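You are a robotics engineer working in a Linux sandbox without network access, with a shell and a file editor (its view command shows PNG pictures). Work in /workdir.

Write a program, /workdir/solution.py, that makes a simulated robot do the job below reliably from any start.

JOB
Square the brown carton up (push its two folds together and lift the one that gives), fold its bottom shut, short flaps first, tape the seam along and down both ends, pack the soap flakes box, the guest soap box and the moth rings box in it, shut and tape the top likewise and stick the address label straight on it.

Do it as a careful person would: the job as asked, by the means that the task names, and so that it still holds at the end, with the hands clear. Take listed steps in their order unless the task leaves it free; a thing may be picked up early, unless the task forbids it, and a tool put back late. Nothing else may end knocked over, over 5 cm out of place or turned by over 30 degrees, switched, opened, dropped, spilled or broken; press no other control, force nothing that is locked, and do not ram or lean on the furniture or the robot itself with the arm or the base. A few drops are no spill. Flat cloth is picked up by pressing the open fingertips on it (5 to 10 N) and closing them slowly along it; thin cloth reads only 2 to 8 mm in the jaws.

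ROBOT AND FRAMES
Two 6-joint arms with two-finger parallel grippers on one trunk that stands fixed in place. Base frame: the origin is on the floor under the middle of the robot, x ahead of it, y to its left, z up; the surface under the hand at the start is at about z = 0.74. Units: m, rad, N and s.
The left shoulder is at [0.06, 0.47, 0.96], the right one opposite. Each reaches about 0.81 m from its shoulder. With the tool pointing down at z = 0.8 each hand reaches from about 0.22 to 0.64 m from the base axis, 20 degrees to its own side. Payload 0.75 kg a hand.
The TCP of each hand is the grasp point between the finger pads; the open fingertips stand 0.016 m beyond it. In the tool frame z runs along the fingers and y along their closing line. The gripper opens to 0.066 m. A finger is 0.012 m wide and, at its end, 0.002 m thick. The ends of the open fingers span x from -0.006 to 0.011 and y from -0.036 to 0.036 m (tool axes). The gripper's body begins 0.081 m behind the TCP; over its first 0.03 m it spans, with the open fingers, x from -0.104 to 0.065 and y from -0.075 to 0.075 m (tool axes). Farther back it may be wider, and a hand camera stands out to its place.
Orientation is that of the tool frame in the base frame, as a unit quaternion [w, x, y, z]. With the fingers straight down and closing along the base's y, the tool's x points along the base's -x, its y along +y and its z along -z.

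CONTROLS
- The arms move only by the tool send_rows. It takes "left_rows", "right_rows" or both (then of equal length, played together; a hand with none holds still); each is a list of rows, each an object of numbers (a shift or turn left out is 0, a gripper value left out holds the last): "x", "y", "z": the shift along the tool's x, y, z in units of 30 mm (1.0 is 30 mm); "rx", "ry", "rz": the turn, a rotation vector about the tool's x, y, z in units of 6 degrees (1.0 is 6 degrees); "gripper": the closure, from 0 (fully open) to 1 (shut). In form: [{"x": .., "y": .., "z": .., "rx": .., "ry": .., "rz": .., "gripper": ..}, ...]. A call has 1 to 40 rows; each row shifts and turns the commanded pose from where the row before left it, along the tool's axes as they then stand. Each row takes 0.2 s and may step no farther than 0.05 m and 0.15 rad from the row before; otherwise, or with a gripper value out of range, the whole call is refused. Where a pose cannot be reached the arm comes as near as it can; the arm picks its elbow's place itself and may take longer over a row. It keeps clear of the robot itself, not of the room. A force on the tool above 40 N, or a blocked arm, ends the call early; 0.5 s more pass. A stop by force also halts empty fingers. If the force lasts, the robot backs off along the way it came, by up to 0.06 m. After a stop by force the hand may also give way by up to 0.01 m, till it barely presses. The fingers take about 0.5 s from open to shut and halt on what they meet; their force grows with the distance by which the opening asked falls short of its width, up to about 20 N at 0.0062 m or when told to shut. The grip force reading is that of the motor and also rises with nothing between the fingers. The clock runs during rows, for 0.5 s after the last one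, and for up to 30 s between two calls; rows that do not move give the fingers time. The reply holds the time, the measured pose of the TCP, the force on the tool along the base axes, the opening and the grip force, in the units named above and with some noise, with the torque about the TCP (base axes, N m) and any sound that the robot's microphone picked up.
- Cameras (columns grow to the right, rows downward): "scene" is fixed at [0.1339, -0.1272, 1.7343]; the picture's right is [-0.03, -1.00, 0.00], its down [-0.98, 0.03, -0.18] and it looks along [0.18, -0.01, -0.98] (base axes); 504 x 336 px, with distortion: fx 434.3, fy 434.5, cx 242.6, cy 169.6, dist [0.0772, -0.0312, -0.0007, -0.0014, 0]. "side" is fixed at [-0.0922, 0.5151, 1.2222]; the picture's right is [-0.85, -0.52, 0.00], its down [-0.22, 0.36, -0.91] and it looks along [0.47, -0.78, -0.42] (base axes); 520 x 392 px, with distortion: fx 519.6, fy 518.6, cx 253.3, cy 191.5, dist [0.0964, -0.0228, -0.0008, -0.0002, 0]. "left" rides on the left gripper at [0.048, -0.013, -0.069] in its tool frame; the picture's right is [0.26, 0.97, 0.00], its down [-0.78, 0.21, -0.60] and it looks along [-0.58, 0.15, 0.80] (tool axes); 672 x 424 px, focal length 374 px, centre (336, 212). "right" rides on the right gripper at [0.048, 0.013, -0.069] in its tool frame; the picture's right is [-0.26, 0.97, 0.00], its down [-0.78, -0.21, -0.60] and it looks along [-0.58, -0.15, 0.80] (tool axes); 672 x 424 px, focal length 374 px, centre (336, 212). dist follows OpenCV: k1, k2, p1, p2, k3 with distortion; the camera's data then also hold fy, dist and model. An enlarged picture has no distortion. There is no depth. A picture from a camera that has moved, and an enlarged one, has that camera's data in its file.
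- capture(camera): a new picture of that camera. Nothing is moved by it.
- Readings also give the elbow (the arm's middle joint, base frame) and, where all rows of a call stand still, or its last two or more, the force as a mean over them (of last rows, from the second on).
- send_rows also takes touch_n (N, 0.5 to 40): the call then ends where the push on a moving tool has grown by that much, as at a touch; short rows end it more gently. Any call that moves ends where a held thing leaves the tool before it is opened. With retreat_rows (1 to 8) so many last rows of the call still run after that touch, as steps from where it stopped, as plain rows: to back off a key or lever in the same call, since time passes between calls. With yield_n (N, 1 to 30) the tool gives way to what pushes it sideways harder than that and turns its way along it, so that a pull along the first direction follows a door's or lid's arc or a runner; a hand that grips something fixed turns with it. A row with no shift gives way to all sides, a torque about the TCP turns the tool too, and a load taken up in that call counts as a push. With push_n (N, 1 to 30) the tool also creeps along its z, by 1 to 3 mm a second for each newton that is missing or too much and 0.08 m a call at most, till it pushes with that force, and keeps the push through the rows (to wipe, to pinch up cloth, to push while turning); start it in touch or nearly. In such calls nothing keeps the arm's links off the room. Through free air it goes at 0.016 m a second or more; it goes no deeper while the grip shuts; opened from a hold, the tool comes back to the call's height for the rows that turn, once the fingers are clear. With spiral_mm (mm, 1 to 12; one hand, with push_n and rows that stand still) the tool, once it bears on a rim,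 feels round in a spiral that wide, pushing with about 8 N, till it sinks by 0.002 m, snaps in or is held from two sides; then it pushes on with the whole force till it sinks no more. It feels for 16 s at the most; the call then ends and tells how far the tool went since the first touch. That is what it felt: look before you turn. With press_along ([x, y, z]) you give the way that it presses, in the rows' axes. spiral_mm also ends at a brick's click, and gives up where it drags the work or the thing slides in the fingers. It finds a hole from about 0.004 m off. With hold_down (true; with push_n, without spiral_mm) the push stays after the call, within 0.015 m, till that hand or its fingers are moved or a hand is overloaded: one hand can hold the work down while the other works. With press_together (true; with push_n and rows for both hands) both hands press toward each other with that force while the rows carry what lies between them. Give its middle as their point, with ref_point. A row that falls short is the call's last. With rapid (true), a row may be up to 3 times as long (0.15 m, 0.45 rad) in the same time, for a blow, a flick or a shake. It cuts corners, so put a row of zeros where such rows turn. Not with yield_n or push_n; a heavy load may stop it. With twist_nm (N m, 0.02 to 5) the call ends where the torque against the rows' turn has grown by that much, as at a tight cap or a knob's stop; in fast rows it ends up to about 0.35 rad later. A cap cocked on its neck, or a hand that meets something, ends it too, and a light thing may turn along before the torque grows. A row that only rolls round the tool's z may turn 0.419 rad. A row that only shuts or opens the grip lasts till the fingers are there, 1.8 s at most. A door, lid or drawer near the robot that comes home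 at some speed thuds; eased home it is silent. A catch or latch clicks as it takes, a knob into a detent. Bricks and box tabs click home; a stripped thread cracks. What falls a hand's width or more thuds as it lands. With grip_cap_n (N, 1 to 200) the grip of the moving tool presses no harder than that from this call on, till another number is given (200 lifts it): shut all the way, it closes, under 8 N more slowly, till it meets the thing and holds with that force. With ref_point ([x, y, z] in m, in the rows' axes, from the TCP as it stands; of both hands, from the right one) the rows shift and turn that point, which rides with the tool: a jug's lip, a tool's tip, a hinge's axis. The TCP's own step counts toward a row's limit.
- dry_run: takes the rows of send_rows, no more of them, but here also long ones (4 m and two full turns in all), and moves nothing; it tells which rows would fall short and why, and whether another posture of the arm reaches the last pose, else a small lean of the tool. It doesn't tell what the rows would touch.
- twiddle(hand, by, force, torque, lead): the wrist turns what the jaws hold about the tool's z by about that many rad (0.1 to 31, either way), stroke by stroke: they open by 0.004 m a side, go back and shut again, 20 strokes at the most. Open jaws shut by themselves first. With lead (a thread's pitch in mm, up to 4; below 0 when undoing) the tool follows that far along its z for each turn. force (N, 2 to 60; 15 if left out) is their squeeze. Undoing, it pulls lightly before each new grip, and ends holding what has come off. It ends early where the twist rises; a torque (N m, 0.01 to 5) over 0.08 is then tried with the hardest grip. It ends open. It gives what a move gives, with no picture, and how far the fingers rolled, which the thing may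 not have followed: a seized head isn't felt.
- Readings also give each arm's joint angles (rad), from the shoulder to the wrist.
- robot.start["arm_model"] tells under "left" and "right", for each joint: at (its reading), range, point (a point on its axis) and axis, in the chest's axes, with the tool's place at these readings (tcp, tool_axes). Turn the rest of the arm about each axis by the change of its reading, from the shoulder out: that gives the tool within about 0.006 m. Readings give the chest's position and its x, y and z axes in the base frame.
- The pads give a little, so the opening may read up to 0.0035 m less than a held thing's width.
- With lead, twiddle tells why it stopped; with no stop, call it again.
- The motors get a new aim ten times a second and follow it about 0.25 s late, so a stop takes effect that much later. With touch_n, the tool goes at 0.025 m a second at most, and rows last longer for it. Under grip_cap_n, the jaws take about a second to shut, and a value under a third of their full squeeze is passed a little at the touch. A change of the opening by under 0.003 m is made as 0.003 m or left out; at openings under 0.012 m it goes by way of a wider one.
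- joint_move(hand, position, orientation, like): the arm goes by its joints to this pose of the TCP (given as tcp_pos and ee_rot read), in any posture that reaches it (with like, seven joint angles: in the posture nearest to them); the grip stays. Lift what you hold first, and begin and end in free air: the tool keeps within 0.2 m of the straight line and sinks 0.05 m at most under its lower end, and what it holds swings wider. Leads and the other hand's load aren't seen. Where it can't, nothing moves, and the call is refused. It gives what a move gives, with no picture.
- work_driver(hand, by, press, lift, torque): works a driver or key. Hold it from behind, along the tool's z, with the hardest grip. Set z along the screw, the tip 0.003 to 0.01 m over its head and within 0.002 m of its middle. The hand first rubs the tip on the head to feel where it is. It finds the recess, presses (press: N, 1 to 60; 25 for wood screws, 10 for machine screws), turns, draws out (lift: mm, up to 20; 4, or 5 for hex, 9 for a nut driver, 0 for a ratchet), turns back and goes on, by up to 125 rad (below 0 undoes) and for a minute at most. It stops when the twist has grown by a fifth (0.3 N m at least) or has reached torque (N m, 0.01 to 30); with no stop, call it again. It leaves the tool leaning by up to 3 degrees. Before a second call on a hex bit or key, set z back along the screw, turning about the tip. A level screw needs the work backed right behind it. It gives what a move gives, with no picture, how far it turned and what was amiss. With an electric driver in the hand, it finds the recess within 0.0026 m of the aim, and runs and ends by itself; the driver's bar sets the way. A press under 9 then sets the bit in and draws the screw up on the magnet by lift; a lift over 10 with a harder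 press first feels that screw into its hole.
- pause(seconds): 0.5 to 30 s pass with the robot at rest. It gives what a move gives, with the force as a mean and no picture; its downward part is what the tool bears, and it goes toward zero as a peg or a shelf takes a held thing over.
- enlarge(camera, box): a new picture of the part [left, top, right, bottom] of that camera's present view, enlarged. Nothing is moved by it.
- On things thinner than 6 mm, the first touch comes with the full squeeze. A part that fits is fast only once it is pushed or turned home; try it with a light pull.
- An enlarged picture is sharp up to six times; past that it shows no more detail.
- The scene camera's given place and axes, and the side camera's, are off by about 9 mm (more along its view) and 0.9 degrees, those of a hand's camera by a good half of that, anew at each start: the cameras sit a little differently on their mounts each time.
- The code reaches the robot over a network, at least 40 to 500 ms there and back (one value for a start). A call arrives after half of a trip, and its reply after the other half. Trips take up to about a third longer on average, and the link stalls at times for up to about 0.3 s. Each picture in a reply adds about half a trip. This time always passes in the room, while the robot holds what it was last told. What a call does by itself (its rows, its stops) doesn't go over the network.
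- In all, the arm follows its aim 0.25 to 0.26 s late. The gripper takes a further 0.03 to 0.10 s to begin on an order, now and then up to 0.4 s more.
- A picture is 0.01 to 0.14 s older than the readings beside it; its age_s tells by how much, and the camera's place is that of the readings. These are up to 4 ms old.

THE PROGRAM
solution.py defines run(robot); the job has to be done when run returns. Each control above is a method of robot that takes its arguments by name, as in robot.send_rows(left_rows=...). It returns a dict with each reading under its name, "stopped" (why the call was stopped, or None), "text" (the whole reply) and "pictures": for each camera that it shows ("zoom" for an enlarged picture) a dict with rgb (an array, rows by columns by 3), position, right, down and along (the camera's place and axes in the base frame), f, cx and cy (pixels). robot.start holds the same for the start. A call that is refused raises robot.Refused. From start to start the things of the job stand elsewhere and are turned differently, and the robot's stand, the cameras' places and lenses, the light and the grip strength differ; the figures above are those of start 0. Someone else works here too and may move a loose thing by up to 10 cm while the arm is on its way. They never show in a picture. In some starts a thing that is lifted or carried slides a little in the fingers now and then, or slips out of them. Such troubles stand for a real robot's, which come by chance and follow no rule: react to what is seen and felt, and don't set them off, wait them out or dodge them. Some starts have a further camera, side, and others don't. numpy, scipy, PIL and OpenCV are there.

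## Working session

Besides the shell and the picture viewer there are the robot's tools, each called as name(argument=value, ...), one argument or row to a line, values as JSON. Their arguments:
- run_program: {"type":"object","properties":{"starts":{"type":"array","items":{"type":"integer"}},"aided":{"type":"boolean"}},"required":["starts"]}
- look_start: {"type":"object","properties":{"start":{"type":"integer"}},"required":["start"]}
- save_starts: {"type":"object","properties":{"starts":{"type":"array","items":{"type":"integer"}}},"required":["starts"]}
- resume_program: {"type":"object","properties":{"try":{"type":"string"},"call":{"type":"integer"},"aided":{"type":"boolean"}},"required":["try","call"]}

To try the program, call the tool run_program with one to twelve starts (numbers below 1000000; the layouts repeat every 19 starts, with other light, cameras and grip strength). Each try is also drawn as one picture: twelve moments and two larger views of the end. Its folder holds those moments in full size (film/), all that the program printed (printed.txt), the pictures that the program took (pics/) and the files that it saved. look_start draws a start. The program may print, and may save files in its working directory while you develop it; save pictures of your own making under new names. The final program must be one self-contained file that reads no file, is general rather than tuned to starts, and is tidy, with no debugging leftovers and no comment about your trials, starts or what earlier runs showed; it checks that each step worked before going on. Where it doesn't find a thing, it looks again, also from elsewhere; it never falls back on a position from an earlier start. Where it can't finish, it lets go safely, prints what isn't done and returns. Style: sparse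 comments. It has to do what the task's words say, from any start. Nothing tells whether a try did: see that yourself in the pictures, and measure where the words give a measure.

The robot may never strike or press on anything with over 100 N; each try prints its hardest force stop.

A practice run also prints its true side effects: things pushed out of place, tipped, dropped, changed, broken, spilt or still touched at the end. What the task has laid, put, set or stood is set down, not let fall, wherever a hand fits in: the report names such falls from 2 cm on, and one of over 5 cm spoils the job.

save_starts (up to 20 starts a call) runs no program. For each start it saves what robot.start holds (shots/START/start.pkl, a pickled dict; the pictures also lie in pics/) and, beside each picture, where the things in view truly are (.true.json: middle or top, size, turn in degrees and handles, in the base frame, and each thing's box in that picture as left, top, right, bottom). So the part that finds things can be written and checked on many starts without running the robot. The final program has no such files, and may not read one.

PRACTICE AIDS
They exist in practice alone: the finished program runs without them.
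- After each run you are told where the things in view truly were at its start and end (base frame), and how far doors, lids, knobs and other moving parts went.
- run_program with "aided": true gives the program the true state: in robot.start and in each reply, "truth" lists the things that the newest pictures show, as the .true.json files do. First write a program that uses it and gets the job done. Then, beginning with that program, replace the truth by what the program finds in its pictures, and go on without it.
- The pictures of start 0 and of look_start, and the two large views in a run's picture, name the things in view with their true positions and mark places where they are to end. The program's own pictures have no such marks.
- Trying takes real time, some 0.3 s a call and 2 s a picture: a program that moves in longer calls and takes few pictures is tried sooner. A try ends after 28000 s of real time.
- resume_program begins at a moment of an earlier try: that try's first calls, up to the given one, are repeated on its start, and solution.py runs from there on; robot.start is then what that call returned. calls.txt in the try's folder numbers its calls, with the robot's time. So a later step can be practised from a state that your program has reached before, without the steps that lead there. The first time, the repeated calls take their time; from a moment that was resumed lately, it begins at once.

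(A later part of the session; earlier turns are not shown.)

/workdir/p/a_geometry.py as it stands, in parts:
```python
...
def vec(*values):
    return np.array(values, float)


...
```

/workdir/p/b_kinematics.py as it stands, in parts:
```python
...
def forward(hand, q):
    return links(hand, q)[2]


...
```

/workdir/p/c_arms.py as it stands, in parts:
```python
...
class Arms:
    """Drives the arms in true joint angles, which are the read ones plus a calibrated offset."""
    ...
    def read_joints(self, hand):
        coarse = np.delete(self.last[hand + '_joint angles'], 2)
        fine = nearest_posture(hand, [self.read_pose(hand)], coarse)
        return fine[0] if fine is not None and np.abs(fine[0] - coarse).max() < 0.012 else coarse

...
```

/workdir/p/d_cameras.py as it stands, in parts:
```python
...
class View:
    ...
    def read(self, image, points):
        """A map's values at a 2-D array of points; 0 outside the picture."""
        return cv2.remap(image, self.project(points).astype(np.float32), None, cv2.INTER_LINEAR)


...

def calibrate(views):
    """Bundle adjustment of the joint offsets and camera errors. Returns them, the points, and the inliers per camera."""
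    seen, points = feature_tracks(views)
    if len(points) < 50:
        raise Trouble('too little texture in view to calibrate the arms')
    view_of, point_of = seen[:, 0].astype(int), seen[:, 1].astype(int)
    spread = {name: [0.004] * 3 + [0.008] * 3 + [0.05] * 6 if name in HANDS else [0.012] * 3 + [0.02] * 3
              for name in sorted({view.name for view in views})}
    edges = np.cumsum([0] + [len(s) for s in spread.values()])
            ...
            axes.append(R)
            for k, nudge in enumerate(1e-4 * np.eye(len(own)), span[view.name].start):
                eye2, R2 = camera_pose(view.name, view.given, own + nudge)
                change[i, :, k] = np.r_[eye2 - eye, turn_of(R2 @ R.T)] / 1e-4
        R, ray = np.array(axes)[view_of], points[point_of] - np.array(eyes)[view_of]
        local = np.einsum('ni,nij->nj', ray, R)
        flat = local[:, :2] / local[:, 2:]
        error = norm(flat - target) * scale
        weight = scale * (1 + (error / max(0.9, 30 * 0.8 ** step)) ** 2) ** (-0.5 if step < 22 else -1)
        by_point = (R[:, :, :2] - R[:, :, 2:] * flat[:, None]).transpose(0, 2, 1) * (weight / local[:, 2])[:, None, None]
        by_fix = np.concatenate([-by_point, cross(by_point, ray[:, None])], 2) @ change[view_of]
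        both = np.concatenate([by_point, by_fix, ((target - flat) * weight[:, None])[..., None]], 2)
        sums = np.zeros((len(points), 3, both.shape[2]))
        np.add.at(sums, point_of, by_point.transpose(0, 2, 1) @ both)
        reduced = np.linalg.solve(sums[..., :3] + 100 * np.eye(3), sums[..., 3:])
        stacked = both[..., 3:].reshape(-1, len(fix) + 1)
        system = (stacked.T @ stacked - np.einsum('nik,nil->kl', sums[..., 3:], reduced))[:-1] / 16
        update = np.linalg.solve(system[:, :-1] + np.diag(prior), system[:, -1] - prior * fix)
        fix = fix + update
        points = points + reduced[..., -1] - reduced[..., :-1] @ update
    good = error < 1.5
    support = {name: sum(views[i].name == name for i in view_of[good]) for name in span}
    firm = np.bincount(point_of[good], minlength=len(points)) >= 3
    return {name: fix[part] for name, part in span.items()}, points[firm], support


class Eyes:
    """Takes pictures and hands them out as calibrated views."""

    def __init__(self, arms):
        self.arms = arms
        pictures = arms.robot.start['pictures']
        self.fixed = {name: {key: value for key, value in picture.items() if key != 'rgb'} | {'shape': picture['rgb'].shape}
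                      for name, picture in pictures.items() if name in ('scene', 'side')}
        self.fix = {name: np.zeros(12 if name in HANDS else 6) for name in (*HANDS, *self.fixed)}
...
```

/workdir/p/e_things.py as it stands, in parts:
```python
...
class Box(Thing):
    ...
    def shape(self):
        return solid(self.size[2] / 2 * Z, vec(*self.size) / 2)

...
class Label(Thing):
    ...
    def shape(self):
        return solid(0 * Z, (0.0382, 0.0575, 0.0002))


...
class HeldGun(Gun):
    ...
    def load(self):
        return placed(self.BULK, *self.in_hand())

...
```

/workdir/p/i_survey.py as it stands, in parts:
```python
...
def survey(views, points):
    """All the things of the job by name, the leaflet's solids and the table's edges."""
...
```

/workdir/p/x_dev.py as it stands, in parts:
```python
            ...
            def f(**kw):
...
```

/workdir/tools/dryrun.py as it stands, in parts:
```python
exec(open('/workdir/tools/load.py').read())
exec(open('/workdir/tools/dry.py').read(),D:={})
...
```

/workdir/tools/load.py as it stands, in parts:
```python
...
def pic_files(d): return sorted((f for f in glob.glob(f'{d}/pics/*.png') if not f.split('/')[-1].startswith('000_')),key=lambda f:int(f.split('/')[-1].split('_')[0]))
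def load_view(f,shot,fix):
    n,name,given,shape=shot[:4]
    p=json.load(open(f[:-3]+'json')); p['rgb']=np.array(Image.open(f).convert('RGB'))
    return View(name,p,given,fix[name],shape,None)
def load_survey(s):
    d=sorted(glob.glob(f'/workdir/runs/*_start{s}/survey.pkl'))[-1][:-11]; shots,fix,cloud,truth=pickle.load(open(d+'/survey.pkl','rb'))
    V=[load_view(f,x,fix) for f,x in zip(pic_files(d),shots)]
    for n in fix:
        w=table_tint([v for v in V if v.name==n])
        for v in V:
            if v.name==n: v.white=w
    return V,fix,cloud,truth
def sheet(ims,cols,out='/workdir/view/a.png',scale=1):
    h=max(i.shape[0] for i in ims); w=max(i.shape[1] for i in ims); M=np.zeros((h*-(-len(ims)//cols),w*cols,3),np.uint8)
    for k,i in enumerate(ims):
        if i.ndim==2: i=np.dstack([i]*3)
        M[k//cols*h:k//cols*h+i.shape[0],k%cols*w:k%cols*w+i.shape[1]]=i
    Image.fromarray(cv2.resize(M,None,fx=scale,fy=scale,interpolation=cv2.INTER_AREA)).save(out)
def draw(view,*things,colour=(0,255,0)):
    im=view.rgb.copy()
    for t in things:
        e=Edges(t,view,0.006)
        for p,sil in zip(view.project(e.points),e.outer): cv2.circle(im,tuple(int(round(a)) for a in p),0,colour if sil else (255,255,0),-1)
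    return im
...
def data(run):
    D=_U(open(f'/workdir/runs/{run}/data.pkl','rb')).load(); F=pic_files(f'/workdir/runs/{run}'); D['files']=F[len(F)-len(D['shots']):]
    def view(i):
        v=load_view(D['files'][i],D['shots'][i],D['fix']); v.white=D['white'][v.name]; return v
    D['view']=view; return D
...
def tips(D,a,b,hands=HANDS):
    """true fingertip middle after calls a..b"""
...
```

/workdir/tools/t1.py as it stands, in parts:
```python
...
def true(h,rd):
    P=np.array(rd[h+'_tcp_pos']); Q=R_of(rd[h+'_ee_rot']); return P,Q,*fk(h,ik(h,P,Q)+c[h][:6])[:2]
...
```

```bash
cd /workdir && cat tools/sub.py && cat > /tmp/g.py <<'E'
exec(open('/workdir/tools/load.py').read())
import inspect
src=open('/workdir/p/d_cameras.py').read(); src=src[src.index('def calibrate'):src.index('class Eyes')]
ft=feature_tracks
def variant(w):
    s=src.replace("weight = scale * (1 +",f"weight = scale * np.where(np.array([v.name == 'scene' for v in views])[view_of] & (points[point_of, 2] < 0.84), {w}, 1) * (1 +").replace("good = error < 1.5","good = error < 1.5; m=np.array([v.name == 'scene' for v in views])[view_of] & (points[point_of, 2] < 0.84); globals()['info']=m.sum(),np.median(error[m]).round(1)")
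    exec(s,globals()); return calibrate
for run in sys.argv[1:]:
    if run.startswith('076'):
        D=data(run); first=D['looks'][0][6][0]; W=[load_view(D['files'][i],D['shots'][i],{n:0*f for n,f in D['fix'].items()}) for i in range(first-2)]
    else:
        d='/workdir/runs/'+run; shots,fix,cloud,truth=pickle.load(open(d+'/survey.pkl','rb')); W=[load_view(f,x,{n:0*f for n,f in fix.items()}) for f,x in zip(pic_files(d),shots)][:-2]
    cache=ft(W); feature_tracks=lambda v:(cache[0].copy(),cache[1].copy())
    out=[]
    for w in (1,3):
        fix,_,sup=variant(w)(W); out+=[(fix['scene'][:3]*1000).round(),*info,sup['scene'],'|']
    print(run,*out)
E
(OMP_NUM_THREADS=1 python /tmp/g.py 076_start{12,0,3,5,7} 072_start{2,4,6}  > /tmp/o1 2>&1 &  OMP_NUM_THREADS=1 python /tmp/g.py 076_start{1,14,9} 072_start{8,10,11,1} > /tmp/o2 2>&1; wait; cat /tmp/o1 /tmp/o2 | sed 's/  */ /g; s/\[ /[/g'| tail -40)
```

```text
def sub(f,a,b):
    f='/workdir/p/'+f if '/' not in f else f
    s=open(f).read(); assert s.count(a)==1,(f,s.count(a),a); open(f,'w').write(s.replace(a,b))
def between(f,a,z,b):
    """replaces from a up to (not including) z; z=None: to the end"""
    f='/workdir/p/'+f if '/' not in f else f
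    s=open(f).read(); assert s.count(a)==1,(f,s.count(a),a); i=s.index(a); j=len(s) if z is None else s.index(z,i+1); open(f,'w').write(s[:i]+b+s[j:])
076_start12 [2. -7. 13.] 64 2.0 159 | [-1. -9. 20.] 63 0.0 199 |
076_start0 [7. -0. -5.] 113 0.4 155 | [6. -3. -6.] 113 0.1 167 |
076_start3 [-0. 3. 1.] 66 0.4 131 | [-0. 3. 1.] 65 0.1 142 |
076_start5 [-1. -1. 1.] 53 0.5 122 | [-2. -0. 1.] 53 0.0 131 |
076_start7 [2. -1. -2.] 116 0.3 176 | [2. 1. -2.] 116 0.1 187 |
072_start2 [-6. -2. 5.] 288 0.2 450 | [-6. -3. 6.] 288 0.1 471 |
072_start4 [-2. 1. 10.] 147 0.3 300 | [-3. 1. 11.] 147 0.1 309 |
072_start6 [4. 0. 5.] 191 0.2 287 | [4. 1. 6.] 191 0.0 302 |
076_start1 [-3. -3. 6.] 53 0.3 103 | [-4. -3. 8.] 53 0.1 116 |
076_start14 [-5. -1. 9.] 110 0.3 149 | [-6. -0. 9.] 110 0.1 170 |
076_start9 [-4. -3. -2.] 66 0.2 89 | [-5. -4. -4.] 66 0.1 90 |
072_start8 [3. 3. 3.] 103 0.3 192 | [3. 3. 4.] 104 0.1 205 |
072_start10 [2. -5. -11.] 289 0.2 338 | [1. -4. -12.] 288 0.1 356 |
072_start11 [4. 1. -6.] 167 0.2 202 | [4. 1. -6.] 166 0.0 213 |
072_start1 [-3. -4. 6.] 106 0.3 194 | [-3. -4. 7.] 102 0.1 216 |
```

```bash
cd /workdir && python - <<'E'
s=open('/tmp/g.py').read()
s=s.replace("np.where(np.array([v.name == 'scene' for v in views])[view_of] & (points[point_of, 2] < 0.84), {w}, 1) * (1 +","np.where(np.isin(point_of, point_of[np.array([v.name == 'scene' for v in views])[view_of]]) & (points[point_of, 2] < 0.84), {w}, 1) * (1 +").replace("for w in (1,3)","for w in (1,3,6)").replace("sup['scene'],'|'","sup['scene'],sup['left'],sup['right'],'|'")
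open('/tmp/g.py','w').write(s)
E
(OMP_NUM_THREADS=1 python /tmp/g.py 076_start{12,0,3,5} 072_start{2,4}  > /tmp/o1 2>&1 &  OMP_NUM_THREADS=1 python /tmp/g.py 076_start{1,14,9,7} 072_start{8,10} > /tmp/o2 2>&1; wait; cat /tmp/o1 /tmp/o2 | sed 's/  */ /g; s/\[ /[/g'| tail -40)
```

```text
076_start12 [2. -7. 13.] 64 2.0 159 1121 653 | [-3. -13. 24.] 64 0.4 187 1132 709 | [-3. -16. 27.] 64 0.4 187 1138 726 |
076_start0 [7. -0. -5.] 113 0.4 155 725 1448 | [6. -4. -7.] 113 0.3 153 731 1457 | [5. -6. -8.] 113 0.3 152 732 1456 |
076_start3 [-0. 3. 1.] 66 0.4 131 1745 1067 | [-1. 2. 0.] 66 0.4 132 1741 1077 | [-1. 1. 0.] 66 0.3 131 1741 1087 |
076_start5 [-1. -1. 1.] 53 0.5 122 879 871 | [-2. -0. 0.] 53 0.4 123 884 888 | [-2. -2. -0.] 53 0.4 124 883 879 |
072_start2 [-6. -2. 5.] 288 0.2 450 1000 744 | [-5. -3. 5.] 288 0.2 451 995 753 | [-4. -4. 5.] 288 0.2 451 992 753 |
072_start4 [-2. 1. 10.] 147 0.3 300 564 1459 | [-3. 0. 13.] 147 0.3 300 573 1462 | [-4. 0. 14.] 147 0.3 300 567 1463 |
076_start1 [-3. -3. 6.] 53 0.3 103 953 845 | [-4. -3. 8.] 53 0.4 106 979 849 | [-6. -2. 8.] 53 0.4 104 959 848 |
076_start14 [-5. -1. 9.] 110 0.3 149 1835 816 | [-5. -0. 9.] 110 0.3 151 1839 817 | [-5. -0. 9.] 110 0.3 151 1832 818 |
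076_start9 [-4. -3. -2.] 66 0.2 89 847 1646 | [-3. -3. -4.] 66 0.2 70 855 1641 | [-7. -6. -4.] 66 0.1 87 855 1633 |
076_start7 [2. -1. -2.] 116 0.3 176 1564 1572 | [0. 1. -4.] 116 0.3 177 1557 1579 | [-2. 2. -6.] 118 0.3 176 1552 1578 |
072_start8 [3. 3. 3.] 103 0.3 192 1356 1312 | [13. 3. 10.] 103 0.2 193 1359 1305 | [14. 3. 11.] 103 0.2 195 1335 1311 |
072_start10 [2. -5. -11.] 289 0.2 338 1744 673 | [0. -5. -13.] 289 0.2 337 1746 695 | [-0. -6. -14.] 289 0.2 336 1745 692 |
```

```bash
cd /workdir && ls shots | tr '\n' ' '; cat > /tmp/g.py <<'E'
exec(open('/workdir/tools/load.py').read())
for d in sorted(glob.glob('/workdir/shots/*/start.pkl'),key=lambda f:int(f.split('/')[-2])):
    S=pickle.load(open(d,'rb')); p=S['pictures']['scene']; eye=np.array(p['position']); R=np.array([p['right'],p['down'],p['along']]).T
    size=vec(*p['rgb'].shape[1::-1]); out=[]
    for dy in (0,0.12):
        l=(np.array([(0.353,-0.36+dy,1.2),(0.355,-0.29+dy,1.14)])-eye)@R; px=p['f']*l[:,:2]/l[:,2:]+[p['cx'],p['cy']]
        out.append(np.minimum(px,size-px).min(1).round().astype(int))
    print(d.split('/')[-2],eye.round(2),round(p['f']),*out,end=' ; ')
E
python /tmp/g.py | sed 's/  */ /g; s/\[ /[/g'
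```

```text
0 1 10 11 12 13 14 15 16 17 18 2 3 4 5 6 7 8 9 0 [0.13 -0.13 1.73] 434 [74 90] [76 93] ; 1 [0.47 -0.08 1.76] 382 [-8 43] [52 98] ; 2 [0.09 0.12 1.73] 395 [8 51] [44 87] ; 3 [0.11 -0.05 1.73] 386 [-4 65] [78 123] ; 4 [0.01 -0.09 2.07] 448 [122 130] [120 128] ; 5 [0.07 -0.18 2.05] 448 [116 156] [140 133] ; 6 [0.14 0.02 1.74] 410 [20 85] [94 116] ; 7 [0.09 -0. 1.69] 448 [30 74] [64 106] ; 8 [-0.15 -0.24 2.02] 448 [128 135] [118 125] ; 9 [0.46 0.02 1.73] 391 [-2 52] [56 107] ; 10 [0.16 -0.05 1.73] 448 [38 108] [110 131] ; 11 [0.2 0.11 1.7 ] 429 [-67 11] [21 92] ; 12 [0.23 -0.17 1.76] 448 [88 108] [123 130] ; 13 [0.1 -0.1 1.71] 448 [78 115] [106 142] ; 14 [0.08 0.01 1.73] 418 [13 80] [97 133] ; 15 [0.44 0.05 1.74] 365 [-23 36] [47 101] ; 16 [-0.01 -0.47 2.04] 448 [163 156] [132 128] ; 17 [0.07 0.07 1.73] 448 [11 63] [49 80] ; 18 [0.72 -0.18 1.69] 393 [0 68] [83 100] ; 
```

save_starts(
  starts=[101,102,103,104,105,106,107,108,109,110,111,112,113,114,115,116,117,118,119,120],
)

```text
shots/101: start.pkl, pics/000_scene.true.json, pics/000_right.true.json, pics/000_left.true.json, pics/000_side.true.json
shots/102: start.pkl, pics/000_scene.true.json, pics/000_right.true.json, pics/000_left.true.json, pics/000_side.true.json
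shots/103: start.pkl, pics/000_scene.true.json, pics/000_right.true.json, pics/000_left.true.json, pics/000_side.true.json
shots/104: start.pkl, pics/000_scene.true.json, pics/000_right.true.json, pics/000_left.true.json, pics/000_side.true.json
shots/105: start.pkl, pics/000_scene.true.json, pics/000_right.true.json, pics/000_left.true.json, pics/000_side.true.json
shots/106: start.pkl, pics/000_scene.true.json, pics/000_right.true.json, pics/000_left.true.json, pics/000_side.true.json
shots/107: start.pkl, pics/000_scene.true.json, pics/000_right.true.json, pics/000_left.true.json, pics/000_side.true.json
shots/108: start.pkl, pics/000_scene.true.json, pics/000_right.true.json, pics/000_left.true.json, pics/000_side.true.json
shots/109: start.pkl, pics/000_scene.true.json, pics/000_right.true.json, pics/000_left.true.json, pics/000_side.true.json
shots/110: start.pkl, pics/000_scene.true.json, pics/000_right.true.json, pics/000_left.true.json, pics/000_side.true.json
shots/111: start.pkl, pics/000_scene.true.json, pics/000_right.true.json, pics/000_left.true.json, pics/000_side.true.json
shots/112: start.pkl, pics/000_scene.true.json, pics/000_right.true.json, pics/000_left.true.json, pics/000_side.true.json
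shots/113: start.pkl, pics/000_scene.true.json, pics/000_right.true.json, pics/000_left.true.json, pics/000_side.true.json
shots/114: start.pkl, pics/000_scene.true.json, pics/000_right.true.json, pics/000_left.true.json, pics/000_side.true.json
shots/115: start.pkl, pics/000_scene.true.json, pics/000_right.true.json, pics/000_left.true.json, pics/000_side.true.json
shots/116: start.pkl, pics/000_scene.true.json, pics/000_right.true.json, pics/000_left.true.json, pics/000_side.true.json
shots/117: start.pkl, pics/000_scene.true.json, pics/000_right.true.json, pics/000_left.true.json, pics/000_side.true.json
shots/118: start.pkl, pics/000_scene.true.json, pics/000_right.true.json, pics/000_left.true.json, pics/000_side.true.json
shots/119: start.pkl, pics/000_scene.true.json, pics/000_right.true.json, pics/000_left.true.json, pics/000_side.true.json
shots/120: start.pkl, pics/000_scene.true.json, pics/000_right.true.json, pics/000_left.true.json, pics/000_side.true.json
```

```bash
cd /workdir && python /tmp/g.py | sed 's/  */ /g; s/\[ /[/g' | tr ';' '\n' | tail -21 | tr '\n' ';'; cat > /tmp/h.py <<'E'
import json,glob
for s in (6,101,120,7,102):
    T={}
    for f in glob.glob(f'/workdir/shots/{s}/pics/*.true.json'):
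        d=json.load(open(f))
        for t in (d if isinstance(d,list) else d['things']): T[t['name']]=t
    print(s,s%19,[(n[:9],T[n]['centre'][:2],T[n]['yaw']) for n in ('brown carton','red tape gun','label feeder','soap flakes box') if n in T])
E
python /tmp/h.py
```

```text
 101 [0.16 0.08 1.74] 404 [53 88] [82 115] ; 102 [0.05 -0.13 1.7 ] 448 [77 106] [88 116] ; 103 [0.18 -0.08 1.76] 448 [70 96] [91 116] ; 104 [-0.08 -0.31 2.02] 448 [141 140] [120 120] ; 105 [0.56 -0.11 1.73] 390 [32 97] [116 143] ; 106 [0.27 0.15 1.71] 398 [-37 29] [34 96] ; 107 [0.22 -0.24 1.76] 448 [102 121] [146 160] ; 108 [0.07 -0.23 1.71] 448 [85 105] [85 104] ; 109 [0.14 -0.45 2.03] 448 [107 126] [152 166] ; 110 [0.55 -0.13 1.72] 373 [30 90] [102 141] ; 111 [0.1 -0.31 1.74] 423 [141 138] [111 111] ; 112 [0.06 0.08 1.73] 448 [21 57] [43 79] ; 113 [0.24 0.02 1.74] 444 [3 73] [90 153] ; 114 [-0.08 -0.34 2.02] 448 [139 139] [119 121] ; 115 [0.08 -0.06 1.7 ] 448 [36 106] [100 121] ; 116 [0.65 -0.29 2.08] 448 [125 160] [145 135] ; 117 [0.05 -0.09 1.71] 419 [-1 71] [89 101] ; 118 [0.17 -0.17 1.74] 333 [135 160] [147 151] ; 119 [-0.11 -0.09 2.01] 448 [87 98] [83 94] ; 120 [0.1 0.09 1.72] 421 [41 81] [70 105] ; 6 6 [('brown car', [0.375, -0.055], -94.0), ('soap flak', [0.381, 0.119], -148.0)]
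101 6 [('brown car', [0.375, -0.055], -94.0), ('soap flak', [0.381, 0.119], -148.0)]
120 6 [('brown car', [0.375, -0.055], -94.0), ('label fee', [0.538, 0.167], -86.0), ('soap flak', [0.381, 0.119], -148.0)]
7 7 [('brown car', [0.422, -0.251], -97.0), ('label fee', [0.561, 0.022], -71.0), ('soap flak', [0.399, -0.053], 38.0)]
102 7 [('brown car', [0.422, -0.251], -97.0), ('label fee', [0.561, 0.022], -71.0), ('soap flak', [0.399, -0.053], 38.0)]
```

```bash
cd /workdir && cat > /tmp/g.py <<'E'
exec(open('/workdir/tools/load.py').read())
D=data('076_start7'); ims=[]
for k in (9,10,12,14):
    n,tag,b,a,fit,T,sh=D['looks'][k]; v=D['view'](sh[0]); ims.append(draw(v,a))
sheet(ims,2)
tips(D,156,159,['right'])
for n,tag,k,r,heard in D['trace']:
    if n in (157,158,168,169,179,180):
        A=Arms.__new__(Arms); A.last=r; p,R=forward('right',A.read_joints('right')+D['fix']['right'][6:]); print(n,[((p+R@vec(.0035,s*.034,.016))*1000).round() for s in(-1,1)])
print(data('076_start9')['truth']['red tape gun'])
E
OMP_NUM_THREADS=1 python /tmp/g.py | tail -20
```

```text
156 drag.near R [ 416.9 -327.8  768. ] y [ 0.99 -0.12  0.01] F [3. 1. 3.]
157 drag.press R [ 418.3 -327.   757.1] y [ 0.99 -0.13  0.01] F [-3. -4. 17.]
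158 drag.go R [ 348.6 -122.8  757.9] y [ 0.99 -0.13  0.02] F [-5. -9. 12.]
159 drag.away R [ 340.1 -123.2  808.2] y [ 0.99 -0.12  0.  ] F [-1. -1. -6.]
157 [array([ 385., -323.,  757.]), array([ 452., -331.,  758.])]
158 [array([ 315., -118.,  757.]), array([ 382., -127.,  759.])]
168 [array([ 385., -170.,  755.]), array([ 324., -139.,  755.])]
169 [array([ 375., -131.,  755.]), array([ 315., -100.,  755.])]
179 [array([ 370., -141.,  755.]), array([317., -99., 755.])]
180 [array([397., -64., 755.]), array([343., -22., 755.])]
{'name': 'red tape gun', 'centre': [0.381, -0.424, 0.767], 'size': [0.307, 0.125, 0.058], 'yaw': 138.0, 'tilt': 176, 'foot_top_z': [0.727, 0.808], 'handles': [[0.439, -0.499, 0.761]], 'call': 718}
```

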